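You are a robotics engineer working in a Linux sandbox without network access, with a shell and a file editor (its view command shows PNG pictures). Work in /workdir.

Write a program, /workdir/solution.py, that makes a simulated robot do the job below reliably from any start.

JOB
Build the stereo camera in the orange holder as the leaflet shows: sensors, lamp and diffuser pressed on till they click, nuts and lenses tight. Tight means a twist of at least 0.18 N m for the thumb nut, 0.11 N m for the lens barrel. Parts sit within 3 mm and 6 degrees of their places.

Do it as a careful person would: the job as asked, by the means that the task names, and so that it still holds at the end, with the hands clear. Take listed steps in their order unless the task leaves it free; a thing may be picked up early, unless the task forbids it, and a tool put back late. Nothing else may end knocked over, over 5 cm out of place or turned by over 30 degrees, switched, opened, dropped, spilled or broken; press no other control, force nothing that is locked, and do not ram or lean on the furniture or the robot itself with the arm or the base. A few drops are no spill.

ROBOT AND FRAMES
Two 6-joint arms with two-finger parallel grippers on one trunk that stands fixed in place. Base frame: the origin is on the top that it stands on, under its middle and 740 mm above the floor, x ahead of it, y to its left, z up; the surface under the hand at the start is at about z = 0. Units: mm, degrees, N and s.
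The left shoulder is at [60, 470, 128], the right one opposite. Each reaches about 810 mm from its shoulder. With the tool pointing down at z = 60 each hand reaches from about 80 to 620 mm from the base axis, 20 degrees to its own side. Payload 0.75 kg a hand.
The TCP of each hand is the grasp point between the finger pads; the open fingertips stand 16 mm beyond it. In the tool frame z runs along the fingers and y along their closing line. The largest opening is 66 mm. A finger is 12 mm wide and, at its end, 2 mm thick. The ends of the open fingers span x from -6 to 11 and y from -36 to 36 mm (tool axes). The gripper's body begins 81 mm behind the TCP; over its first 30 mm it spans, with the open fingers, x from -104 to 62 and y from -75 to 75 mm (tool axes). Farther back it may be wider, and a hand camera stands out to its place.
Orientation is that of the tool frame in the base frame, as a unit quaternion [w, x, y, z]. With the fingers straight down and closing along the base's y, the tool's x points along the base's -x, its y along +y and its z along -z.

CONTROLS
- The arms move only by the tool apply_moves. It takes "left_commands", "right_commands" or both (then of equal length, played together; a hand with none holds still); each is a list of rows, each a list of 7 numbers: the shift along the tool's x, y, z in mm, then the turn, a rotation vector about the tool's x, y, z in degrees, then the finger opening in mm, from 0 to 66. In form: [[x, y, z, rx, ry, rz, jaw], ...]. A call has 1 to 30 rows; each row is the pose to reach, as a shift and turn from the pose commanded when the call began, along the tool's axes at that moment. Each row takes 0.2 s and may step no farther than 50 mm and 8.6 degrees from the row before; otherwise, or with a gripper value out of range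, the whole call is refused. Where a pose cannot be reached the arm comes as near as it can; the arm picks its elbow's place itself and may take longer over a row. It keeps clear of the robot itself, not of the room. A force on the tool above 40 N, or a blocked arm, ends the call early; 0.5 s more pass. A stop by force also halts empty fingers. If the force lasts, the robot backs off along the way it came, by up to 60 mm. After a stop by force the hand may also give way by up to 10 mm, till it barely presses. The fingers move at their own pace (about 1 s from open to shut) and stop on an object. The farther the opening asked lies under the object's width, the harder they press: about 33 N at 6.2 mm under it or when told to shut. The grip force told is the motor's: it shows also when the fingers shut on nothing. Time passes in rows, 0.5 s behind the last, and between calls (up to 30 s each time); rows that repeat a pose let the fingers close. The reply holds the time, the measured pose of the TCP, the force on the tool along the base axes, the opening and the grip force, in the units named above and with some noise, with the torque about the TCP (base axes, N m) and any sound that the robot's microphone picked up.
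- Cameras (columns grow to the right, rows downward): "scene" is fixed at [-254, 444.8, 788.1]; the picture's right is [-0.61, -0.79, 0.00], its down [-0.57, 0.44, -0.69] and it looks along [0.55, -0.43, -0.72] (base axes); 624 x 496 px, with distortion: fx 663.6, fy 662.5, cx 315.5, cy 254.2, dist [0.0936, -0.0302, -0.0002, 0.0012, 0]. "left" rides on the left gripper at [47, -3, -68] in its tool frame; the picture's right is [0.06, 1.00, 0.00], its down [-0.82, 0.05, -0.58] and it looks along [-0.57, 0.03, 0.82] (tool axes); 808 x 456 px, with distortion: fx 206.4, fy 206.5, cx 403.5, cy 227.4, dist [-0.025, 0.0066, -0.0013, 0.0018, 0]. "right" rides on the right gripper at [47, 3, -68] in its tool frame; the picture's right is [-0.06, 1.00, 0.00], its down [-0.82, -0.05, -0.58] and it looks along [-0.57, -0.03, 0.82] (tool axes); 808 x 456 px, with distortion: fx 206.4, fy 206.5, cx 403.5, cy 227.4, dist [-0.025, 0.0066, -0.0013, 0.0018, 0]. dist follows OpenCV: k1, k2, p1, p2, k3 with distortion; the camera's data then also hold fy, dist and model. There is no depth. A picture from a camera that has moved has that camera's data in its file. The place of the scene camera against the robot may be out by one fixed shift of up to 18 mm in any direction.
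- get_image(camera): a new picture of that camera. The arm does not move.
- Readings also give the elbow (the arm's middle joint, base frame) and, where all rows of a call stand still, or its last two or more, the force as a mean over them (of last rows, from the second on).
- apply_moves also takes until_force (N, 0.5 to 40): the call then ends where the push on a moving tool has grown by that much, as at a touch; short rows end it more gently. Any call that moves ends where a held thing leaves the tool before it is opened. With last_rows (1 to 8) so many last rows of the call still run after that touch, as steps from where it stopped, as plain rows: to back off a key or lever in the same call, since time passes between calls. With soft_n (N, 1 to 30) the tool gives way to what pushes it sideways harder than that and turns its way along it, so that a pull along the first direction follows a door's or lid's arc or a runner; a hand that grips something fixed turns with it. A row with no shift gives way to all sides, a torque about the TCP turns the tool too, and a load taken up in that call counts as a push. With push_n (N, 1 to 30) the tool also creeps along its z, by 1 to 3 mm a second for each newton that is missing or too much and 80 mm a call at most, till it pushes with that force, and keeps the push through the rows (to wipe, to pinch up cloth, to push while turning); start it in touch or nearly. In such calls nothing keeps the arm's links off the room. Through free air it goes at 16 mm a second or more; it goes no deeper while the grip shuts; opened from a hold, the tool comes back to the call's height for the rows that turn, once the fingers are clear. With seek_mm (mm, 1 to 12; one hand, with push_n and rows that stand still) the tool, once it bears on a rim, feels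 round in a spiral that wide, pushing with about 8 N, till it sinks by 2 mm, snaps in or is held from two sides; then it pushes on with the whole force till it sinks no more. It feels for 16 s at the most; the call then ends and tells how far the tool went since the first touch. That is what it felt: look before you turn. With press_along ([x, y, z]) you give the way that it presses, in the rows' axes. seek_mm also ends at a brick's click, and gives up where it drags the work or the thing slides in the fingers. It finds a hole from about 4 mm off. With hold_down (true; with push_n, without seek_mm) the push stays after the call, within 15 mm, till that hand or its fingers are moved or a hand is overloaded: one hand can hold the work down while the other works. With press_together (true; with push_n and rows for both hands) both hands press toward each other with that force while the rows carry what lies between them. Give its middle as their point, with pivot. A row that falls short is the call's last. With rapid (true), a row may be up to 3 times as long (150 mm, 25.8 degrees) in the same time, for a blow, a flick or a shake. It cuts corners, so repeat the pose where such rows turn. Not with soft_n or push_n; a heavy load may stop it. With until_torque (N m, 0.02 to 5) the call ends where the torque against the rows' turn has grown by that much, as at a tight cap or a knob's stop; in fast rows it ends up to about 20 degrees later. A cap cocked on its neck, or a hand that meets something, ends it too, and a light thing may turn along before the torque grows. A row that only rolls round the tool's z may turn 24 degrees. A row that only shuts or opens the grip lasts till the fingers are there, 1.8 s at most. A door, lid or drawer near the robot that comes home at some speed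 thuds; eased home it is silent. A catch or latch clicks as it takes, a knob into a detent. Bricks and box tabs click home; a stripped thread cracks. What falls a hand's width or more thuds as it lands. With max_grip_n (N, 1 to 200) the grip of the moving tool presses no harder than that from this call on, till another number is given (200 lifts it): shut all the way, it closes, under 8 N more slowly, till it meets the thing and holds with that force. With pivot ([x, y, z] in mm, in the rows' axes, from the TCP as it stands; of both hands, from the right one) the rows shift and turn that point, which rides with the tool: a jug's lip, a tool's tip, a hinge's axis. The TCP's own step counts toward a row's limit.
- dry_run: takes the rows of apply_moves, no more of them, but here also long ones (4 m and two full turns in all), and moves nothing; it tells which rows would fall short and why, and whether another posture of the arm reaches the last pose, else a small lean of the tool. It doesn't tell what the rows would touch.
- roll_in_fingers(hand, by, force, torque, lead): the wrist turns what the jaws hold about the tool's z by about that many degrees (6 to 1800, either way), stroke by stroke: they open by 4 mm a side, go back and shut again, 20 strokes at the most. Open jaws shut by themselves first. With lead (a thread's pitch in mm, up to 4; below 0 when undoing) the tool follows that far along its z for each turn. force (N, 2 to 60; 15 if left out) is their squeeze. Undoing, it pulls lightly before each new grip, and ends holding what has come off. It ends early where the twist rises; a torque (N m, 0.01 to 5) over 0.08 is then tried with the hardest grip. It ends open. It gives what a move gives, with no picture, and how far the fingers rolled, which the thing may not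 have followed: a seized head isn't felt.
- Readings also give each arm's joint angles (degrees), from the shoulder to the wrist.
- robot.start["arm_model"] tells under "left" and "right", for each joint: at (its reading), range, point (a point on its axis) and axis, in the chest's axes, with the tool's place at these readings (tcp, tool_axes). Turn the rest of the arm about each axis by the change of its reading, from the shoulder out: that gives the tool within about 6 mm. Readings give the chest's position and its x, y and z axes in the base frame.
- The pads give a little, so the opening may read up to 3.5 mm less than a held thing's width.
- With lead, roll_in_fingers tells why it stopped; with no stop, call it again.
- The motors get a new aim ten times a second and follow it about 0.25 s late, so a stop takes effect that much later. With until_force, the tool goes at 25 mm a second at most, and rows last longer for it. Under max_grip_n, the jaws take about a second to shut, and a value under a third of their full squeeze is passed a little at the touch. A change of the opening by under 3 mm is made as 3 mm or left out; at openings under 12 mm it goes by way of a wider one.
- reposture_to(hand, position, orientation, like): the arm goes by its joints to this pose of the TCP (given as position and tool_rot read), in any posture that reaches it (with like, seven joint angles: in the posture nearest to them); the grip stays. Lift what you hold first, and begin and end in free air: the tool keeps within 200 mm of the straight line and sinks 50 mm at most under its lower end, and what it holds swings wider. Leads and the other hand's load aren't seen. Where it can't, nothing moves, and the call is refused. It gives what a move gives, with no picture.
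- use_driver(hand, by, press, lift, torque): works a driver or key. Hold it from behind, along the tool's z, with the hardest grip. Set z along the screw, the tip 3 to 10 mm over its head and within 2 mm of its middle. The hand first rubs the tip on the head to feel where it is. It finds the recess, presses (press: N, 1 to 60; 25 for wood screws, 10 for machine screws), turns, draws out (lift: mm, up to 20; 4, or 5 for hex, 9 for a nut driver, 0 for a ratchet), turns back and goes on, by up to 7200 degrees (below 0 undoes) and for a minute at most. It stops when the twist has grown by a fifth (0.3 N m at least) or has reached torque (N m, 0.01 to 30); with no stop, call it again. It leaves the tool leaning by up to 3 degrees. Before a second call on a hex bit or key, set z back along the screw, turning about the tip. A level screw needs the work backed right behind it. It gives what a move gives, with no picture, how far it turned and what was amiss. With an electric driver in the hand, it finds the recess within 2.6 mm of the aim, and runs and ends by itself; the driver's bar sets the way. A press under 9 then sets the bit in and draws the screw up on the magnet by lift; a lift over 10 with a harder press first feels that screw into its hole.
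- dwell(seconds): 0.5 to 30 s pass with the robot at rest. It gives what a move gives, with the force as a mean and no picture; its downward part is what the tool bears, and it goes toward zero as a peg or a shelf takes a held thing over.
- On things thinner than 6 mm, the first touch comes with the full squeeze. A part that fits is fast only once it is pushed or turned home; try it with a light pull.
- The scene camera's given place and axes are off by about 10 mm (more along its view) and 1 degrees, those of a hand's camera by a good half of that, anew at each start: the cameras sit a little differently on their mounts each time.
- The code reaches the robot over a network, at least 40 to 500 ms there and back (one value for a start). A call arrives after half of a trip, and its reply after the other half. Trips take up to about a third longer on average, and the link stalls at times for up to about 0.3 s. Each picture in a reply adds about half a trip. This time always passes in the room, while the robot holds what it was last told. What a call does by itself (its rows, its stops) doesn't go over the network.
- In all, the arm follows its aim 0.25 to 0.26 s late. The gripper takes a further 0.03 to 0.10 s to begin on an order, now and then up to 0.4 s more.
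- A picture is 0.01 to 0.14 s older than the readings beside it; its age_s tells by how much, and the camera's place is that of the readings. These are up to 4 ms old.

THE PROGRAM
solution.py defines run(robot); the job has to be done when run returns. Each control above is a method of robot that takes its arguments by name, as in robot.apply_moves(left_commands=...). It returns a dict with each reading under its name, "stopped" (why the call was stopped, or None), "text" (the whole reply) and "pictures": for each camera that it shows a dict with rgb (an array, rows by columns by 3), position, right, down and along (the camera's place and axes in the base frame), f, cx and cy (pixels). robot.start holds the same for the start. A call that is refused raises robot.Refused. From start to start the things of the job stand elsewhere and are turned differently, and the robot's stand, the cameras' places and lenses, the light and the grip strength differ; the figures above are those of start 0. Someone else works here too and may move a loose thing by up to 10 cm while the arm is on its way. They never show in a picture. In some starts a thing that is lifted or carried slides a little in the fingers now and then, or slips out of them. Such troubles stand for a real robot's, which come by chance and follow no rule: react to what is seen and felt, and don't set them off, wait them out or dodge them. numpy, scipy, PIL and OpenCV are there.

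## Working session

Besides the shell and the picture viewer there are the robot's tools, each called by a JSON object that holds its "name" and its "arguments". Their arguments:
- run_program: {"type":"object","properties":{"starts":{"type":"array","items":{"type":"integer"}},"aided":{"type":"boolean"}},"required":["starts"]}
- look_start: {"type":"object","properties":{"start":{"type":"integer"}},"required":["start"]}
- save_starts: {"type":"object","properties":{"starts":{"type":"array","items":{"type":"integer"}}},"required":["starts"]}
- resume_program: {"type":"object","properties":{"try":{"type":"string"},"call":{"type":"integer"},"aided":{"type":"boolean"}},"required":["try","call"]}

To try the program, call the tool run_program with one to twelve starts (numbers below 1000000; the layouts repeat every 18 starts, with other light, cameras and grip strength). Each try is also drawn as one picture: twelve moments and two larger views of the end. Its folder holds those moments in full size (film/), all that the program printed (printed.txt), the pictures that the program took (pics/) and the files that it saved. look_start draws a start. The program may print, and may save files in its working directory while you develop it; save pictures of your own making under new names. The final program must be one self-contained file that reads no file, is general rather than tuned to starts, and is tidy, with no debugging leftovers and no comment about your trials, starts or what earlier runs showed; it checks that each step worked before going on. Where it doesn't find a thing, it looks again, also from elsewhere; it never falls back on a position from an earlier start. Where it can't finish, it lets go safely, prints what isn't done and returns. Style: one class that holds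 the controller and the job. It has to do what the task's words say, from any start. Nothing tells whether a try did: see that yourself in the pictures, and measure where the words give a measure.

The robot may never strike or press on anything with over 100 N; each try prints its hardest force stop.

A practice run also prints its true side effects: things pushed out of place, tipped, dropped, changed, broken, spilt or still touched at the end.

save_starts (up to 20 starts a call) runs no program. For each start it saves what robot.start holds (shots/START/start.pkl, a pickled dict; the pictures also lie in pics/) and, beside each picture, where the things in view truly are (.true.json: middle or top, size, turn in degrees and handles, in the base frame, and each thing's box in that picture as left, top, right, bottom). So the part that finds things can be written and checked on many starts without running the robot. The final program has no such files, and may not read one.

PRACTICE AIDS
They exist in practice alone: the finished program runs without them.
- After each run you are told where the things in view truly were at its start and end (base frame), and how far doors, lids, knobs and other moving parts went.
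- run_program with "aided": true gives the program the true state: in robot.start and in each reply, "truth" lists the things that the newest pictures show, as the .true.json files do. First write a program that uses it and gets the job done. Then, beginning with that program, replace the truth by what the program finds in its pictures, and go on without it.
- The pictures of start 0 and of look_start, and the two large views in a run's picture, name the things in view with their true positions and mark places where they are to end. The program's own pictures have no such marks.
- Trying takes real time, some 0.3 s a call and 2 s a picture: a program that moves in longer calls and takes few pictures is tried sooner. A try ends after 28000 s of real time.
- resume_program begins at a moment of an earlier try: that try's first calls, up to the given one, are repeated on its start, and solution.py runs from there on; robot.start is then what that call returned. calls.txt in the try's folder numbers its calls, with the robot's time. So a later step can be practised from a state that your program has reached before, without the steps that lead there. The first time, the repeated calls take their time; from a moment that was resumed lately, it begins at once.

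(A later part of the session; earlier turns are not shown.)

View /workdir/v/a.png

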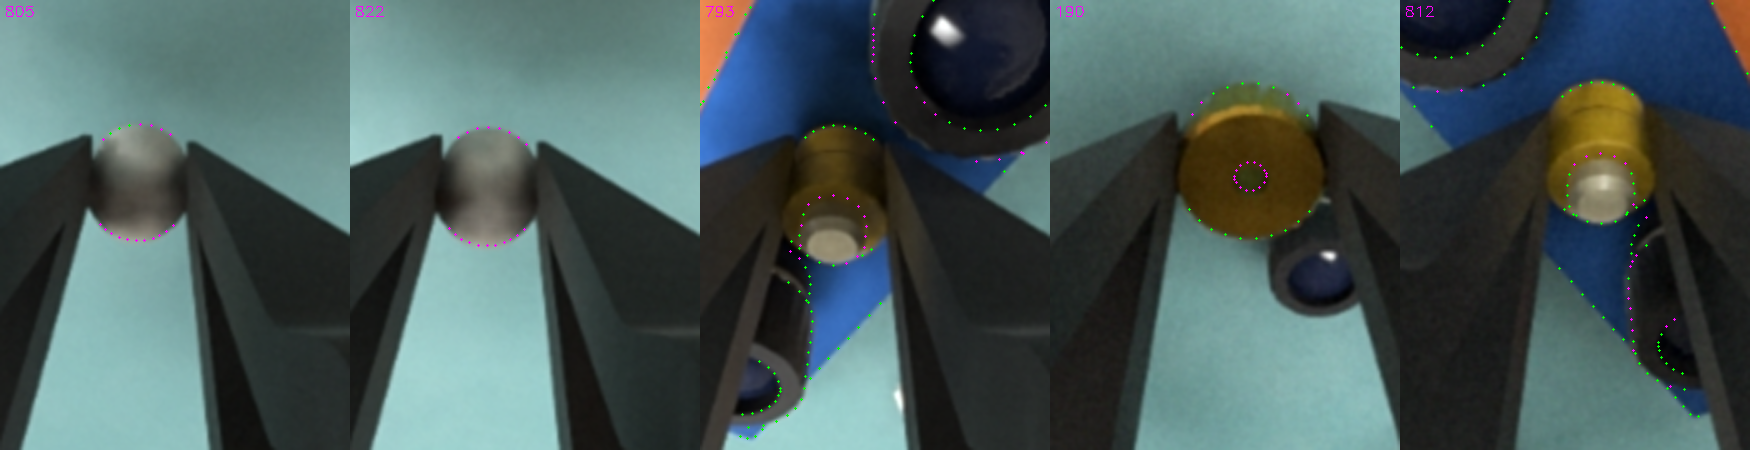

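```bash
cd /workdir; ls; wc -l src/*.py; cat build.sh
```

```text
__pycache__
build.sh
dev
pics
runs
shots
solution.py
src
start0
v
  198 src/a_geometry.py
  143 src/b_shapes.py
  236 src/c_vision.py
  199 src/d_estimate.py
  159 src/e_motion.py
  133 src/f_find.py
   80 src/g_pick.py
  101 src/h_place.py
   89 src/i_fix.py
   94 src/j_job.py
 1432 total
#!/bin/bash
cd /workdir; cat src/[a-z]_*.py "$@" > solution.py; python3 -m py_compile solution.py
```

```bash
cd /workdir; cat src/a_geometry.py src/b_shapes.py
```

```text
"""Builds the stereo camera in the orange holder, in the order of the leaflet.

Units are mm, degrees, N and s. Poses are 4 x 4 matrices; a part's frame lies in the middle of its
underside, with x along its length.
"""
import itertools
from collections import namedtuple
from types import SimpleNamespace

import cv2
import numpy as np
from numpy.linalg import inv, norm
from scipy.linalg import block_diag
from scipy.spatial import ConvexHull
from scipy.spatial.transform import Rotation

RAD = np.pi / 180
HANDS = ("left", "right")


# ---------------------------------------------------------------------------------------- geometry

def turn(vector):
    """Rotation matrix of a rotation vector."""
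    return cv2.Rodrigues(np.array(vector, float) * RAD)[0]


def turn_vector(rotation):
    return Rotation.from_matrix(rotation).as_rotvec(degrees=True)


def frame(rotation=np.eye(3), place=(0, 0, 0)):
    pose = np.eye(4)
    pose[:3, :3], pose[:3, 3] = rotation, place
    return pose


def as_pose(six):
    """Pose of a shift followed by a rotation vector."""
    return frame(turn(six[3:]), six[:3])


def as_six(pose):
    return np.r_[pose[:3, 3], turn_vector(pose[:3, :3])]


def upright(x=0.0, y=0.0, z=0.0, yaw=0.0):
    return as_pose([x, y, z, 0, 0, yaw])


def pointing_down(x=0.0, y=0.0, z=0.0, yaw=0.0):
    """Tool pose with the fingers down and the camera looking along the yaw."""
    return upright(x, y, z, yaw) @ np.diag([-1.0, 1, -1, 1])


def raised(pose, height):
    return upright(z=height) @ pose


def mapped(pose, points):
    return points @ pose[:3, :3].T + pose[:3, 3]


def pose_gap(goal, pose):
    """Shift and turn from the pose to the goal, along the outer frame's axes."""
    return np.r_[goal[:3, 3] - pose[:3, 3], turn_vector(goal[:3, :3] @ pose[:3, :3].T)]


def between(first, second, share):
    gap = pose_gap(second, first) * share
    return frame(turn(gap[3:]) @ first[:3, :3], first[:3, 3] + gap[:3])


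def yaw_of(pose):
    return np.arctan2(-pose[0, 1], pose[1, 1]) / RAD


def bearing(vector):
    return np.arctan2(vector[1], vector[0]) / RAD


def tilt_of(pose):
    return np.arccos(np.clip(pose[2, 2], -1, 1)) / RAD


def wrapped(angle, period=360.0):
    return (angle + period / 2) % period - period / 2


def nearest_rotation(matrix):
    left, _, right = np.linalg.svd(matrix)
    return left @ right


# -------------------------------------------------------------------------------------- kinematics

LEAST_BEND = 21

Chain = namedtuple("Chain", "used axes points zero limits tool")


def make_chain(model, chest):
    """The six moving joints of an arm model, in the base frame."""
    used = [j for j, (low, high) in enumerate(model["range"]) if high > low]
    axes = np.array(model["axis"], float)[used]
    tool = frame(nearest_rotation(np.array(model["tool_axes"]).T), np.array(model["tcp"]) + chest)
    return Chain(used, axes / norm(axes, axis=1)[:, None], np.array(model["point"])[used] + chest,
                 np.array(model["at"])[used], np.array(model["range"])[used], tool)


def forward(chain, joints):
    """Tool pose, and how it shifts and turns with each joint."""
    pose, axes, points = np.eye(4), [], []
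    for axis, point, angle in zip(chain.axes, chain.points, joints - chain.zero):
        axes.append(pose[:3, :3] @ axis)
        points.append(mapped(pose, point))
        rotation = turn(axis * angle)
        pose = pose @ frame(rotation, point - rotation @ point)
    pose = pose @ chain.tool
    return pose, np.hstack([np.cross(axes, pose[:3, 3] - points) * RAD, axes]).T


def inverse(chain, goal, joints):
    """Joint angles near the given ones that reach the goal, or None."""
    joints = np.array(joints, float)
    for _ in range(25):
        pose, jacobian = forward(chain, joints)
        gap = pose_gap(goal, pose)
        if np.abs(gap).max() < 2e-3:
            return joints
        step = np.linalg.solve(jacobian.T @ jacobian + 1e-4 * np.eye(6), jacobian.T @ gap)
        joints += step * min(1, 25 / np.abs(step).max())
        joints[2] = max(joints[2], 15)
    return None


def reach(chain, goal):
    """Joint angles within the limits that reach the goal with the wrist above the tool, or None."""
    foot, joints = chain.points[0], chain.zero.copy()
    swing = wrapped(bearing(goal[:3, 3] - foot) - bearing(chain.tool[:3, 3] - foot))
    joints[0] += swing * chain.axes[0, 2]
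    joints[5] = wrapped(joints[5] + (yaw_of(goal) - yaw_of(chain.tool) - swing) * chain.axes[5, 2])
    joints = inverse(chain, goal, joints)
    if joints is None or joints[2] < LEAST_BEND or np.any(np.abs(joints - chain.limits.mean(1)) > np.ptp(chain.limits, axis=1) / 2 - 6):
        return None
    return joints


def radius_of(chain, pose):
    return norm((pose[:3, 3] - chain.points[0])[:2])


def droop(chain, joints):
    """How far the arm's weight turns each joint beyond its command."""
    return np.array([0, 0.0043 * (radius_of(chain, forward(chain, joints)[0]) - 115), 0.35, 0, 0, 0])


def stickiness(chain, joints):
    """How far each joint trails its command for friction."""
    return np.array([0.15, 0.3 + 0.0021 * radius_of(chain, forward(chain, joints)[0]), 0.5, 0.3, 0.35, 0.3])


def read_joints(chain, reply, hand):
    """Joint angles that agree best with both the read angles and the read pose of the tool."""
    joints = np.array(reply[hand + "_joint angles"], float)[chain.used]
    w, x, y, z = reply[hand + "_tool_rot"]
    pose, jacobian = forward(chain, joints)
    gap = pose_gap(frame(Rotation.from_quat([x, y, z, w]).as_matrix(), reply[hand + "_position"]), pose)
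    weighted = jacobian.T * [0.3, 0.3, 0.3, 1, 1, 1]
    return joints + np.linalg.solve(weighted @ jacobian + np.eye(6), weighted @ gap)


def joint_path(chain, corners):
    """Joint angles for each row of a way through the corners, slow near each of them."""
    path = []
    for start, end in zip(corners, corners[1:]):
        shift = norm(pose_gap(forward(chain, end)[0], forward(chain, start)[0])[:3])
        roll = abs(end[5] - start[5]) + abs(end[0] - start[0])
        if max(shift, roll) > 1:
            count = int(max(shift / 30, roll / 6.5)) + 2
            shares = np.arange(1, count + 1) / count
            path += [start + (end - start) * (share - np.sin(2 * np.pi * share) / 20) for share in shares]
    return path or [corners[-1]]


def in_rows(start, aims):
    """The commanded poses, with more between them where a step would be too long for one row."""
    rows = []
    for last, aim in zip([start, *aims], aims):
        gap = pose_gap(aim, last)
        count = int(max(norm(gap[:3]) / 48, norm(gap[3:]) / 8.3)) + 1
        rows += [between(last, aim, k / count) for k in range(1, count + 1)]
    return rows


def clearance(obstacles, points):
    """A lower bound on the distance from the points to convex obstacles, each given by its face planes."""
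    return min((points @ planes[:, :3].T + planes[:, 3]).max(1).min() for planes in obstacles)


# ------------------------------------------------------------------------------------------ shapes

# Mixes of red, green, blue and greyness that are high on a surface and low on what lies around it.
ORANGE, BLUE, GREEN = (0.7, -0.2, -0.5, 0), (0, -0.7, 0.7, 0), (-0.25, 0.75, -0.5, 0)
YELLOW, RED, SILVER = (0.1, 0.6, -0.7, 0), (0.5, -0.9, 0.2, 0), (0.1, 0, 0, 1)
DARK, WHITE, ANY = (-0.3, -0.4, -0.3, 0), (0.6, 0, 0.4, 0), (0, 0, 0, 0)

Solid = namedtuple("Solid", "middle reach planes starts ends sides colour")
Kind = namedtuple("Kind", "name size period hues solids")


def unlike(colour):
    return tuple(-share for share in colour)


def solid(corners, colour):
    """Convex hull of the corners. Without a colour it only hides what lies behind it."""
    hull = ConvexHull(corners)
    edges = [(*np.delete(hull.simplices[face], k), face, other)
             for face in range(len(hull.simplices)) for k, other in enumerate(hull.neighbors[face])
             if face < other and hull.equations[face, :3] @ hull.equations[other, :3] < 0.9999]
    edges, middle = np.array(edges), corners.mean(0)
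    return Solid(middle, norm(corners - middle, axis=1).max(), np.unique(hull.equations.round(4), axis=0),
                 corners[edges[:, 0]], corners[edges[:, 1]], hull.equations[edges[:, 2:]], colour)


def block(length, width, low, high, colour=None, x=0.0, y=0.0, rounding=0.0):
    signs = np.array(list(itertools.product((-1, 1), repeat=3)), float)
    half = np.array([length, width, high - low]) / 2 - rounding
    ways = np.vstack([np.eye(3), (1 - np.eye(3)) / np.sqrt(2)])
    corners = np.vstack([signs * (half + rounding * way) for way in ways])
    return solid(np.unique(corners, axis=0) + [x, y, (low + high) / 2], colour)


def turned(profile, colour=None, x=0.0, y=0.0):
    """Round solid with the given radii at the given heights."""
    count = 28 if max(profile)[0] > 6 else 14
    angles = np.arange(count) * 2 * np.pi / count
    ring = np.c_[np.cos(angles), np.sin(angles), np.zeros(count)] / np.cos(np.pi / count)
    return solid(np.vstack([ring * radius + [x, y, z] for radius, z in profile]), colour)


def rod(radius, low, high, colour=None, x=0.0, y=0.0):
    return turned([(radius, low), (radius, high)], colour, x, y)


def disc(radius, z, colour, x=0.0, y=0.0):
    return rod(radius, z, z + 0.01, colour, x, y)


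ENDS = (-1, 1)
STUD_X, OPTIC_X = 82.0, 36.0

HOLDER = Kind("holder", (250, 90, 8), 180, ("orange",), [
    block(250, 90, 0, 7.6, ORANGE, rounding=1.2),
    *[block(6, 44, 8, 17, x=99 * a) for a in ENDS],
    *[block(30, 6, 8, 17, x=75 * a, y=31 * b) for a in ENDS for b in ENDS],
    *[rod(4.1, 8, 8.6, unlike(ORANGE), 115.2 * a, 35.1 * b) for a in ENDS for b in ENDS]])
HOUSING = Kind("housing", (190, 54, 12), 180, ("pale", "grey"), [
    block(190, 54, 10, 12, SILVER), block(190, 54, 0, 3),
    *[block(6, 34, 3, 16, ANY, OPTIC_X * a) for a in ENDS], *[rod(5.8, 3, 16, ANY, STUD_X * a) for a in ENDS],
    *[turned([(2.1, 17), (2.1, 46), (1.4, 47)], ANY, STUD_X * a) for a in ENDS]])
BOARD = Kind("board", (180, 44, 2), 180, ("green",), [
    block(180, 44, 0, 1.6, GREEN), block(24, 24, 1.6, 14.6, DARK),
    *[disc(2.9, 1.6, unlike(GREEN), STUD_X * a) for a in ENDS],
    *[block(9.8, 9.8, 1.6, 5.6, WHITE, OPTIC_X * a) for a in ENDS]])
SENSOR = Kind("sensor", (22, 22, 13), 90, ("red",), [
    block(21.2, 21.2, 0, 13, RED), block(11, 11, 13, 13.01, unlike(RED))])
COVER = Kind("cover", (190, 54, 23), 180, ("blue",), [
    block(190, 54, 0, 23.2, BLUE), rod(3.8, 23.2, 28.8, unlike(BLUE)),
    *[rod(8, 23.2, 28.2, unlike(BLUE), OPTIC_X * a) for a in ENDS],
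    *[disc(4.8, 28.2, DARK, OPTIC_X * a) for a in ENDS],
    *[disc(2.7, 23.2, (0, -0.3, -0.7, 0), STUD_X * a) for a in ENDS]])
NUT = Kind("nut", (25, 25, 12), None, ("yellow",), [rod(12.2, 0, 12, YELLOW), disc(2.6, 12, unlike(YELLOW))])
LENS = Kind("lens", (27, 27, 28), None, ("dark",), [
    rod(13.6, 11.1, 28, DARK), rod(12, 0, 11.1, DARK), disc(9.3, 28, (-0.5, -0.5, 0, 0))])
LAMP = Kind("lamp", (18, 18, 20), None, ("yellow",), [rod(8.7, 0, 16, YELLOW), rod(5.1, 16, 21, (0, 0, 0.8, 0))])
DIFFUSER = Kind("diffuser", (18, 18, 16), None, ("white", "pale"), [
    turned([(9, 0), (9, 9.3), (8.5, 12), (7, 14.5), (3.4, 16)], WHITE)])
LEAFLET = Kind("leaflet", (420, 193, 265), 360, ("pale",), [
    solid(np.array([[x, y, z] for x in (-212, 212) for y, z in ((-2, 0), (195, 0), (195, 268))], float), None)])

# Sharp edges of a finger, with y counted from its pad: start, end, outward way, least opening to see it.
FINGER_EDGES = [((8.97, 2.38, 13.5), (16.37, 19.15, -24.0), (0, 1, 0), 0),
                ((6.5, -0.14, 15.92), (0.51, -0.14, 15.98), (0, -1, 0), 30),
                ((-2.48, 0.14, 13.28), (-24.35, 6.28, -46.56), (0, -1, 0), 15)]
FINGER_HULL = np.array([[8.5, -0.2, 16], [8.5, 1.3, 16], [-1.5, -0.2, 16], [16.5, 19.5, -24], [17, 1, -30],
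                        [22, 30, -36], [22, 34, -55], [-26, 6.8, -52], [-30, 8, -66], [-30, 40, -66],
                        [10, 40, -66]])
TIP = 16.0

# The robot's mast and the feet of its arms.
FIXTURES = [rod(62, 0, 900), *[rod(108, 0, 60, x=60, y=470 * a) for a in ENDS]]


def hand_points(opening):
    """Points spread over the outside of the fingers and the gripper's body, in the tool's frame."""
    fingers = [[x, side * (opening / 2 + y), z] for side in ENDS for x, y, z in
               ((-2, 2, TIP), (9, 2, TIP), (-6, 7, 4), (11, 7, 4), (-11, 13, -9), (14, 13, -9), (-20, 24, -34), (19, 24, -34))]
    ring = [[x, 75 * side] for x in np.linspace(-104, 62, 8) for side in ENDS]
    ring += [[x, y] for x in (-104, 62) for y in np.linspace(-50, 50, 5)]
    return np.array(fingers + [[70, 20 * side, -55] for side in ENDS] + [[*xy, z] for xy in ring for z in (-81, -125)])


def outline(piece, pose):
    """Points on a solid's outline and the outward normals there, for its pose in the camera's frame."""
    eye = inv(pose)[:, 3]
    front = piece.sides @ eye > 0
    rim = front[:, 0] != front[:, 1]
    starts, spans = piece.starts[rim], (piece.ends - piece.starts)[rim]
    normals = np.cross(spans, starts - eye[:3])
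    normals *= np.sign(((starts - piece.middle) * normals).sum(1))[:, None]
    counts = np.clip(norm(spans, axis=1) // 2.5, 1, 40).astype(int)
    edge = np.repeat(np.arange(len(counts)), counts)
    share = (np.arange(len(edge)) - (np.cumsum(counts) - counts)[edge] + 0.5) / counts[edge]
    return mapped(pose, starts[edge] + spans[edge] * share[:, None]), normals[edge] @ pose[:3, :3].T


def hidden_by(piece, pose, points):
    """Which of the points, given in the camera's frame, lie in or behind the solid."""
    middle = mapped(pose, piece.middle)
    near = norm(np.cross(points, middle), axis=1) < piece.reach * norm(points, axis=1)
    normals = piece.planes[:, :3] @ pose[:3, :3].T
    room = normals @ pose[:3, 3] - piece.planes[:, 3] - 0.15
    rate = points[near] @ normals.T + 1e-12
    enter = np.where(rate < 0, room / rate, 0).max(1)
    leave = np.where(rate > 0, room / rate, 1).min(1)
    near[near] = np.maximum(enter, 0) < np.minimum(leave, 1)
    return near


def finger_outline(width, mount):
    """Points on the fingers' edges and the outward normals there, in the camera's frame."""
    points, normals = [], []
    for (start, end, outward, least), side in itertools.product(FINGER_EDGES, ENDS):
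        if width >= least:
            line = (np.linspace(start, end, 14) + [0, width / 2, 0]) * [1, side, 1]
            normal = np.cross(line[-1] - line[0], line[0] - mount[:3, 3])
            points.append(line)
            normals.append(np.tile(normal * np.sign(normal[1] * outward[1] * side), (len(line), 1)))
    return mapped(inv(mount), np.vstack(points)), np.vstack(normals) @ mount[:3, :3]
```

```bash
cd /workdir; cat src/c_vision.py
```

```text
# ---------------------------------------------------------------------------------------- pictures

TABLE_COLOUR = np.array([130, 170, 168], np.float32)
MAP_LEVEL, MAP_HALF = 6.0, 400

View = namedtuple("View", "rgb focal centre distortion covered")
Chart = namedtuple("Chart", "corner eye seen classes")
Sighting = namedtuple("Sighting", "score seen pose")


def camera_pose(picture):
    axes = np.column_stack([picture["right"], picture["down"], picture["along"]])
    return frame(nearest_rotation(axes), picture["position"])


def colour_gains(picture):
    """Gains that undo a camera's brightness and colour cast, judged by the table."""
    hue, saturation, value = cv2.split(cv2.cvtColor(picture["rgb"].astype(np.float32) / 255, cv2.COLOR_RGB2HSV))
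    table = (hue > 145) & (hue < 202) & (saturation > 0.13) & (saturation < 0.45) & (value > 0.25)
    if table.sum() < 2000:
        return np.ones(3, np.float32)
    return TABLE_COLOUR / np.median(picture["rgb"][table], axis=0).astype(np.float32)


def make_view(picture, gains, mount, width):
    rgb = cv2.GaussianBlur(picture["rgb"].astype(np.float32) * gains, (0, 0), 0.6)
    focal = np.array([picture["f"], picture.get("fy", picture["f"])])
    centre = np.array([picture["cx"], picture["cy"]])
    covered = np.zeros(rgb.shape[:2], np.uint8)
    for side in ENDS:
        finger = mapped(inv(mount), (FINGER_HULL + [0, width / 2, 0]) * [1, side, 1])
        pixels = finger[:, :2] / np.maximum(finger[:, 2:], 3) * focal + centre
        cv2.fillConvexPoly(covered, cv2.convexHull(pixels.round().astype(np.int32)), 1)
    covered[[0, -1]] = covered[:, [0, -1]] = 1
    return View(rgb, focal, centre, np.array(picture.get("dist", np.zeros(5)), float),
                cv2.dilate(covered, np.ones((7, 7), np.uint8)))


def project(view, points):
    x, y = np.moveaxis(np.clip(points[..., :2] / np.maximum(points[..., 2:], 1e-3), -3, 3), -1, 0)
    k1, k2, p1, p2, k3 = view.distortion
    square = x * x + y * y
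    swell = 1 + square * (k1 + square * (k2 + square * k3))
    return np.stack([x * swell + 2 * p1 * x * y + p2 * (square + 2 * x * x),
                     y * swell + 2 * p2 * x * y + p1 * (square + 2 * y * y)], -1) * view.focal + view.centre


def sample(image, pixels, method=cv2.INTER_CUBIC):
    return cv2.remap(image, pixels.astype(np.float32), None, method, borderMode=cv2.BORDER_REPLICATE)


def in_sight(view, pixels):
    columns, rows = np.moveaxis(np.clip(pixels.round(), 0, np.array(view.covered.shape[::-1]) - 1).astype(int), -1, 0)
    return view.covered[rows, columns] == 0


def edge_slopes(view, points, normals):
    """Pixels that an outline goes outward for each millimetre that a point moves in the camera's frame."""
    return normals / norm(normals[:, :2], axis=1, keepdims=True) * view.focal[0] / points[:, 2:]


def find_edges(view, points, normals, colours, reach):
    """Searches across an outline for the edge that shows it; gives its distance in pixels and its contrast."""
    across = normals[:, :2] / norm(normals[:, :2], axis=1, keepdims=True)
    span = np.ceil(np.max(reach)) + 1.5
    steps = np.arange(-span, span + 0.1, 0.5)
    lines = sample(view.rgb, project(view, points)[:, None] + across[:, None] * steps[:, None])
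    lines = np.dstack([lines, -150 * np.ptp(lines, axis=2) / (np.abs(lines).max(2) + 20)])
    falls = lines[:, :-2] - lines[:, 2:]
    falls = np.where(colours.any(1)[:, None], (falls * colours[:, None]).sum(2), norm(falls[..., :3], axis=2) / 1.7)
    before, at, after, steps = falls[:, :-2], falls[:, 1:-1], falls[:, 2:], steps[2:-2]
    off = np.abs(steps) / np.reshape(reach, (-1, 1))
    merit = np.where((at >= before) & (at > after) & (off <= 1.1), at, 0) * np.exp(-0.7 * off ** 2)
    best = np.arange(len(points)), merit.argmax(1)
    bend = np.minimum(before[best] - 2 * at[best] + after[best], -1e-6)
    distance = steps[best[1]] + np.clip(0.25 * (before[best] - after[best]) / bend, -0.5, 0.5)
    return distance, np.where(merit[best] > 0, at[best], 0)


def edge_rates(points, slopes):
    """Pixels that an outline moves for each shift and turn about the frame's origin."""
    return np.hstack([slopes, np.cross(points, slopes) * RAD])


def trust(misfit, scale):
    return 1 / (1 + 0.5 * (misfit / scale) ** 2) ** 2 / scale ** 2


def fit_mount(shots, given):
    """The camera's true pose on the hand, from the fingers' edges in views with the given openings."""
    def contrast(shift):
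        total = 0
        for darkness, view, points, across in coarse:
            pixels = project(view, points[None] - shift[:, None])
            total += (sample(darkness, pixels - 3 * across) - sample(darkness, pixels + 3 * across)).mean(1)
        return total

    coarse = []
    for view, width in shots:
        points, normals = finger_outline(width, given)
        darkness = cv2.GaussianBlur(np.clip((110 - view.rgb.max(2)) / 40, 0, 1), (0, 0), 1.5)
        coarse.append((darkness, view, points, normals[:, :2] / norm(normals[:, :2], axis=1, keepdims=True)))
    shifts = np.mgrid[-12:12.1:1.5, -12:12.1:1.5, -27:27.1:3].reshape(3, -1).T
    error = np.r_[shifts[contrast(shifts).argmax()], 0, 0, 0]
    firmness = np.diag(1 / np.array([8, 8, 15, 0.6, 0.6, 0.6]) ** 2)
    for reach in (10, 8, 6, 4, 3, 2, 2):
        matrix, pull = firmness.copy(), -firmness @ error
        for view, width in shots:
            points, normals = finger_outline(width, given @ as_pose(error))
            distance, strength = find_edges(view, points, normals, np.tile(DARK, (len(points), 1)), reach)
            rates = -edge_rates(points, edge_slopes(view, points, normals))
            weight = trust(distance, max(0.4, reach / 3)) * (strength > 10)
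            matrix += rates.T @ (rates * weight[:, None])
            pull += rates.T @ (weight * distance)
        error += np.linalg.solve(matrix, pull)
    return given @ as_pose(error)


def colour_classes(rgb):
    hue, saturation, value = cv2.split(cv2.cvtColor(np.maximum(rgb, 0) / 255, cv2.COLOR_RGB2HSV))

    def band(low, high, least):
        return ((hue - low) % 360 < high - low) & (saturation > least) & (value > 0.16)

    table = band(152, 198, 0.13) & (saturation < 0.5) & (value > 0.22)
    grey = ~table & (saturation < 0.17)
    return dict(table=table, red=band(-20, 13, 0.35), orange=band(13, 34, 0.35), yellow=band(34, 75, 0.22),
                green=band(75, 150, 0.16), blue=band(203, 240, 0.35) & (value > 0.25),
                dark=~table & (value < 0.4) | (grey | band(200, 260, 0.1)) & (value < 0.62),
                grey=grey & (value > 0.15), pale=grey & (value > 0.42), white=grey & (value > 0.62))


def chart_of(view, camera):
    """The view's colours laid out on the table, with one cell for each millimetre."""
    eye = camera[:3, 3]
    half = int(min(MAP_HALF, 1.5 * eye[2]))
    offsets = np.mgrid[-half:half + 1, -half:half + 1].T.astype(np.float32)
    points = np.dstack([offsets, np.full(offsets.shape[:2], MAP_LEVEL - eye[2])]) @ camera[:3, :3]
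    pixels = project(view, points)
    seen = in_sight(view, pixels) & (points[..., 2] > 20) & (norm(offsets, axis=2) < half)
    classes = colour_classes(sample(view.rgb, pixels, cv2.INTER_LINEAR))
    return Chart(eye[:2] - half, eye, seen, {hue: cells & seen for hue, cells in classes.items()})


def on_chart(chart, points):
    rays = points - chart.eye
    return chart.eye[:2] + rays[:, :2] * (MAP_LEVEL - chart.eye[2]) / rays[:, 2:] - chart.corner


def shadow(chart, kind, pose):
    """Outline of a thing's main body on a chart."""
    body = kind.solids[:2 if kind.name in ("housing", "lens") else 1]
    corners = np.vstack([ends for piece in body for ends in (piece.starts, piece.ends)])
    return cv2.convexHull(on_chart(chart, mapped(pose, corners)).astype(np.float32))[:, 0]


def centroid(polygon):
    moments = cv2.moments(polygon)
    return np.array([moments["m10"], moments["m01"]]) / moments["m00"]


def match(chart, kind, pose, patch):
    """How well a thing at the pose, with the table around it, explains a patch of its colour."""
    corners = shadow(chart, kind, pose).round().astype(np.int32)
    both = np.vstack([corners, patch])
    low, high = np.maximum(both.min(0) - 10, 0), both.max(0) + 11
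    window = np.s_[low[1]:high[1], low[0]:high[0]]
    seen = chart.seen[window]
    expected, shown = (cv2.fillPoly(np.zeros(seen.shape, np.uint8), [polygon - low], 1) for polygon in (corners, patch))
    around = (cv2.dilate(expected, np.ones((17, 17))) > cv2.dilate(expected, np.ones((7, 7)))) & seen
    overlap = (expected & shown & seen).sum() / max(((expected | shown) & seen).sum(), 1)
    clear = chart.classes["table"][window][around].sum() / max(around.sum(), 1)
    share = min((expected & seen).sum() / cv2.contourArea(corners), 1)
    score = overlap * min(0.25 + clear, 1) * min(share / (0.9 if kind.size[0] < 50 else 0.6), 1)
    if kind.hues == ("yellow",):
        top = on_chart(chart, mapped(pose, np.array([[0, 0, kind.size[2]]])))[0]
        white = cv2.getRectSubPix(chart.classes["white"].astype(np.float32), (5, 5), tuple(top)).mean() > 0.3
        score *= 1 if white == (kind is LAMP) else 0.7
    return Sighting(score, share, pose)


def is_bare(chart, kind, pose):
    """Whether the chart shows nothing but table where a thing should stand."""
    corners = shadow(chart, kind, pose).round().astype(np.int32)
    expected = cv2.fillPoly(np.zeros(chart.seen.shape, np.uint8), [corners], 1) > 0
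    return (expected & chart.classes["table"]).sum() > 0.8 * cv2.contourArea(corners)


def patches(chart, kind):
    """Convex outlines of the patches that have a thing's colour and roughly its size."""
    for hue in kind.hues:
        cells = cv2.morphologyEx(chart.classes[hue].astype(np.uint8), cv2.MORPH_CLOSE, np.ones((3, 3)))
        cells = cv2.morphologyEx(cells, cv2.MORPH_OPEN, np.ones((11, 11) if kind is HOUSING else (3, 3)))
        for contour in cv2.findContours(cells, cv2.RETR_LIST, cv2.CHAIN_APPROX_SIMPLE)[0]:
            patch = cv2.convexHull(contour)[:, 0]
            if 0.3 < cv2.contourArea(patch) / np.prod(kind.size[:2]) < 3:
                yield patch


def sightings(chart, kind):
    """Places where the chart shows a thing of this kind standing on the table, the best first."""
    length, width, _ = kind.size
    found = []
    for patch in patches(chart, kind):
        middle, sides, angle = cv2.minAreaRect(patch)
        middle = centroid(patch) if length == width else np.array(middle)
        pose = upright(*(middle + chart.corner), 0, angle + 90 * (sides[1] > sides[0]))
        for _ in range(2):
            pose[:2, 3] += middle - centroid(shadow(chart, kind, pose))
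        slack = max(length - max(sides), 0) / 2
        tries = [match(chart, kind, pose @ upright(shift), patch) for shift in (0, slack, -slack)]
        found.append(max(tries, key=lambda sighting: sighting.score))
    return sorted((sighting for sighting in found if sighting.score > 0.5), key=lambda sighting: -sighting.score)


def find_leaflet(charts):
    """Pose of the leaflet's lower edge, with y toward its back: a pale strip that ends on the table."""
    step, corner = 4.0, np.array([200.0, -600.0])
    grid = np.mgrid[:170, :300].T * step + corner
    pale, table = (sum(cv2.remap(chart.classes[hue].astype(np.float32), (grid - chart.corner).astype(np.float32),
                                 None, cv2.INTER_NEAREST) for chart in charts) for hue in ("pale", "table"))
    paleness = ((pale - table) / (pale + table + 0.2)).astype(np.float32)
    best = (0.0, None)
    for yaw in range(-135, -44, 2):
        x, y = np.moveaxis((np.mgrid[-64:65, -64:65].T * step) @ turn([0, 0, yaw])[:2, :2], -1, 0)
        beyond, line = np.abs(x) - LEAFLET.size[0] / 2, (y > 1) & (y < 13)
        zones = [(line & (beyond < 0), 1), (line & (beyond < 0) & (beyond > -25), 1),
                 ((y < -1) & (y > -16) & (beyond < 0), -1), (line & (beyond > 4) & (beyond < 35), -1)]
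        merit = np.prod([0.5 + 0.5 * sign * cv2.filter2D(paleness, -1, (zone / zone.sum()).astype(np.float32),
                                                         borderType=cv2.BORDER_CONSTANT) for zone, sign in zones], 0)
        spot = np.unravel_index(merit.argmax(), merit.shape)
        if merit[spot] > best[0]:
            best = merit[spot], upright(*grid[spot], 0, yaw)
    return Sighting(best[0], 1.0, best[1])
```

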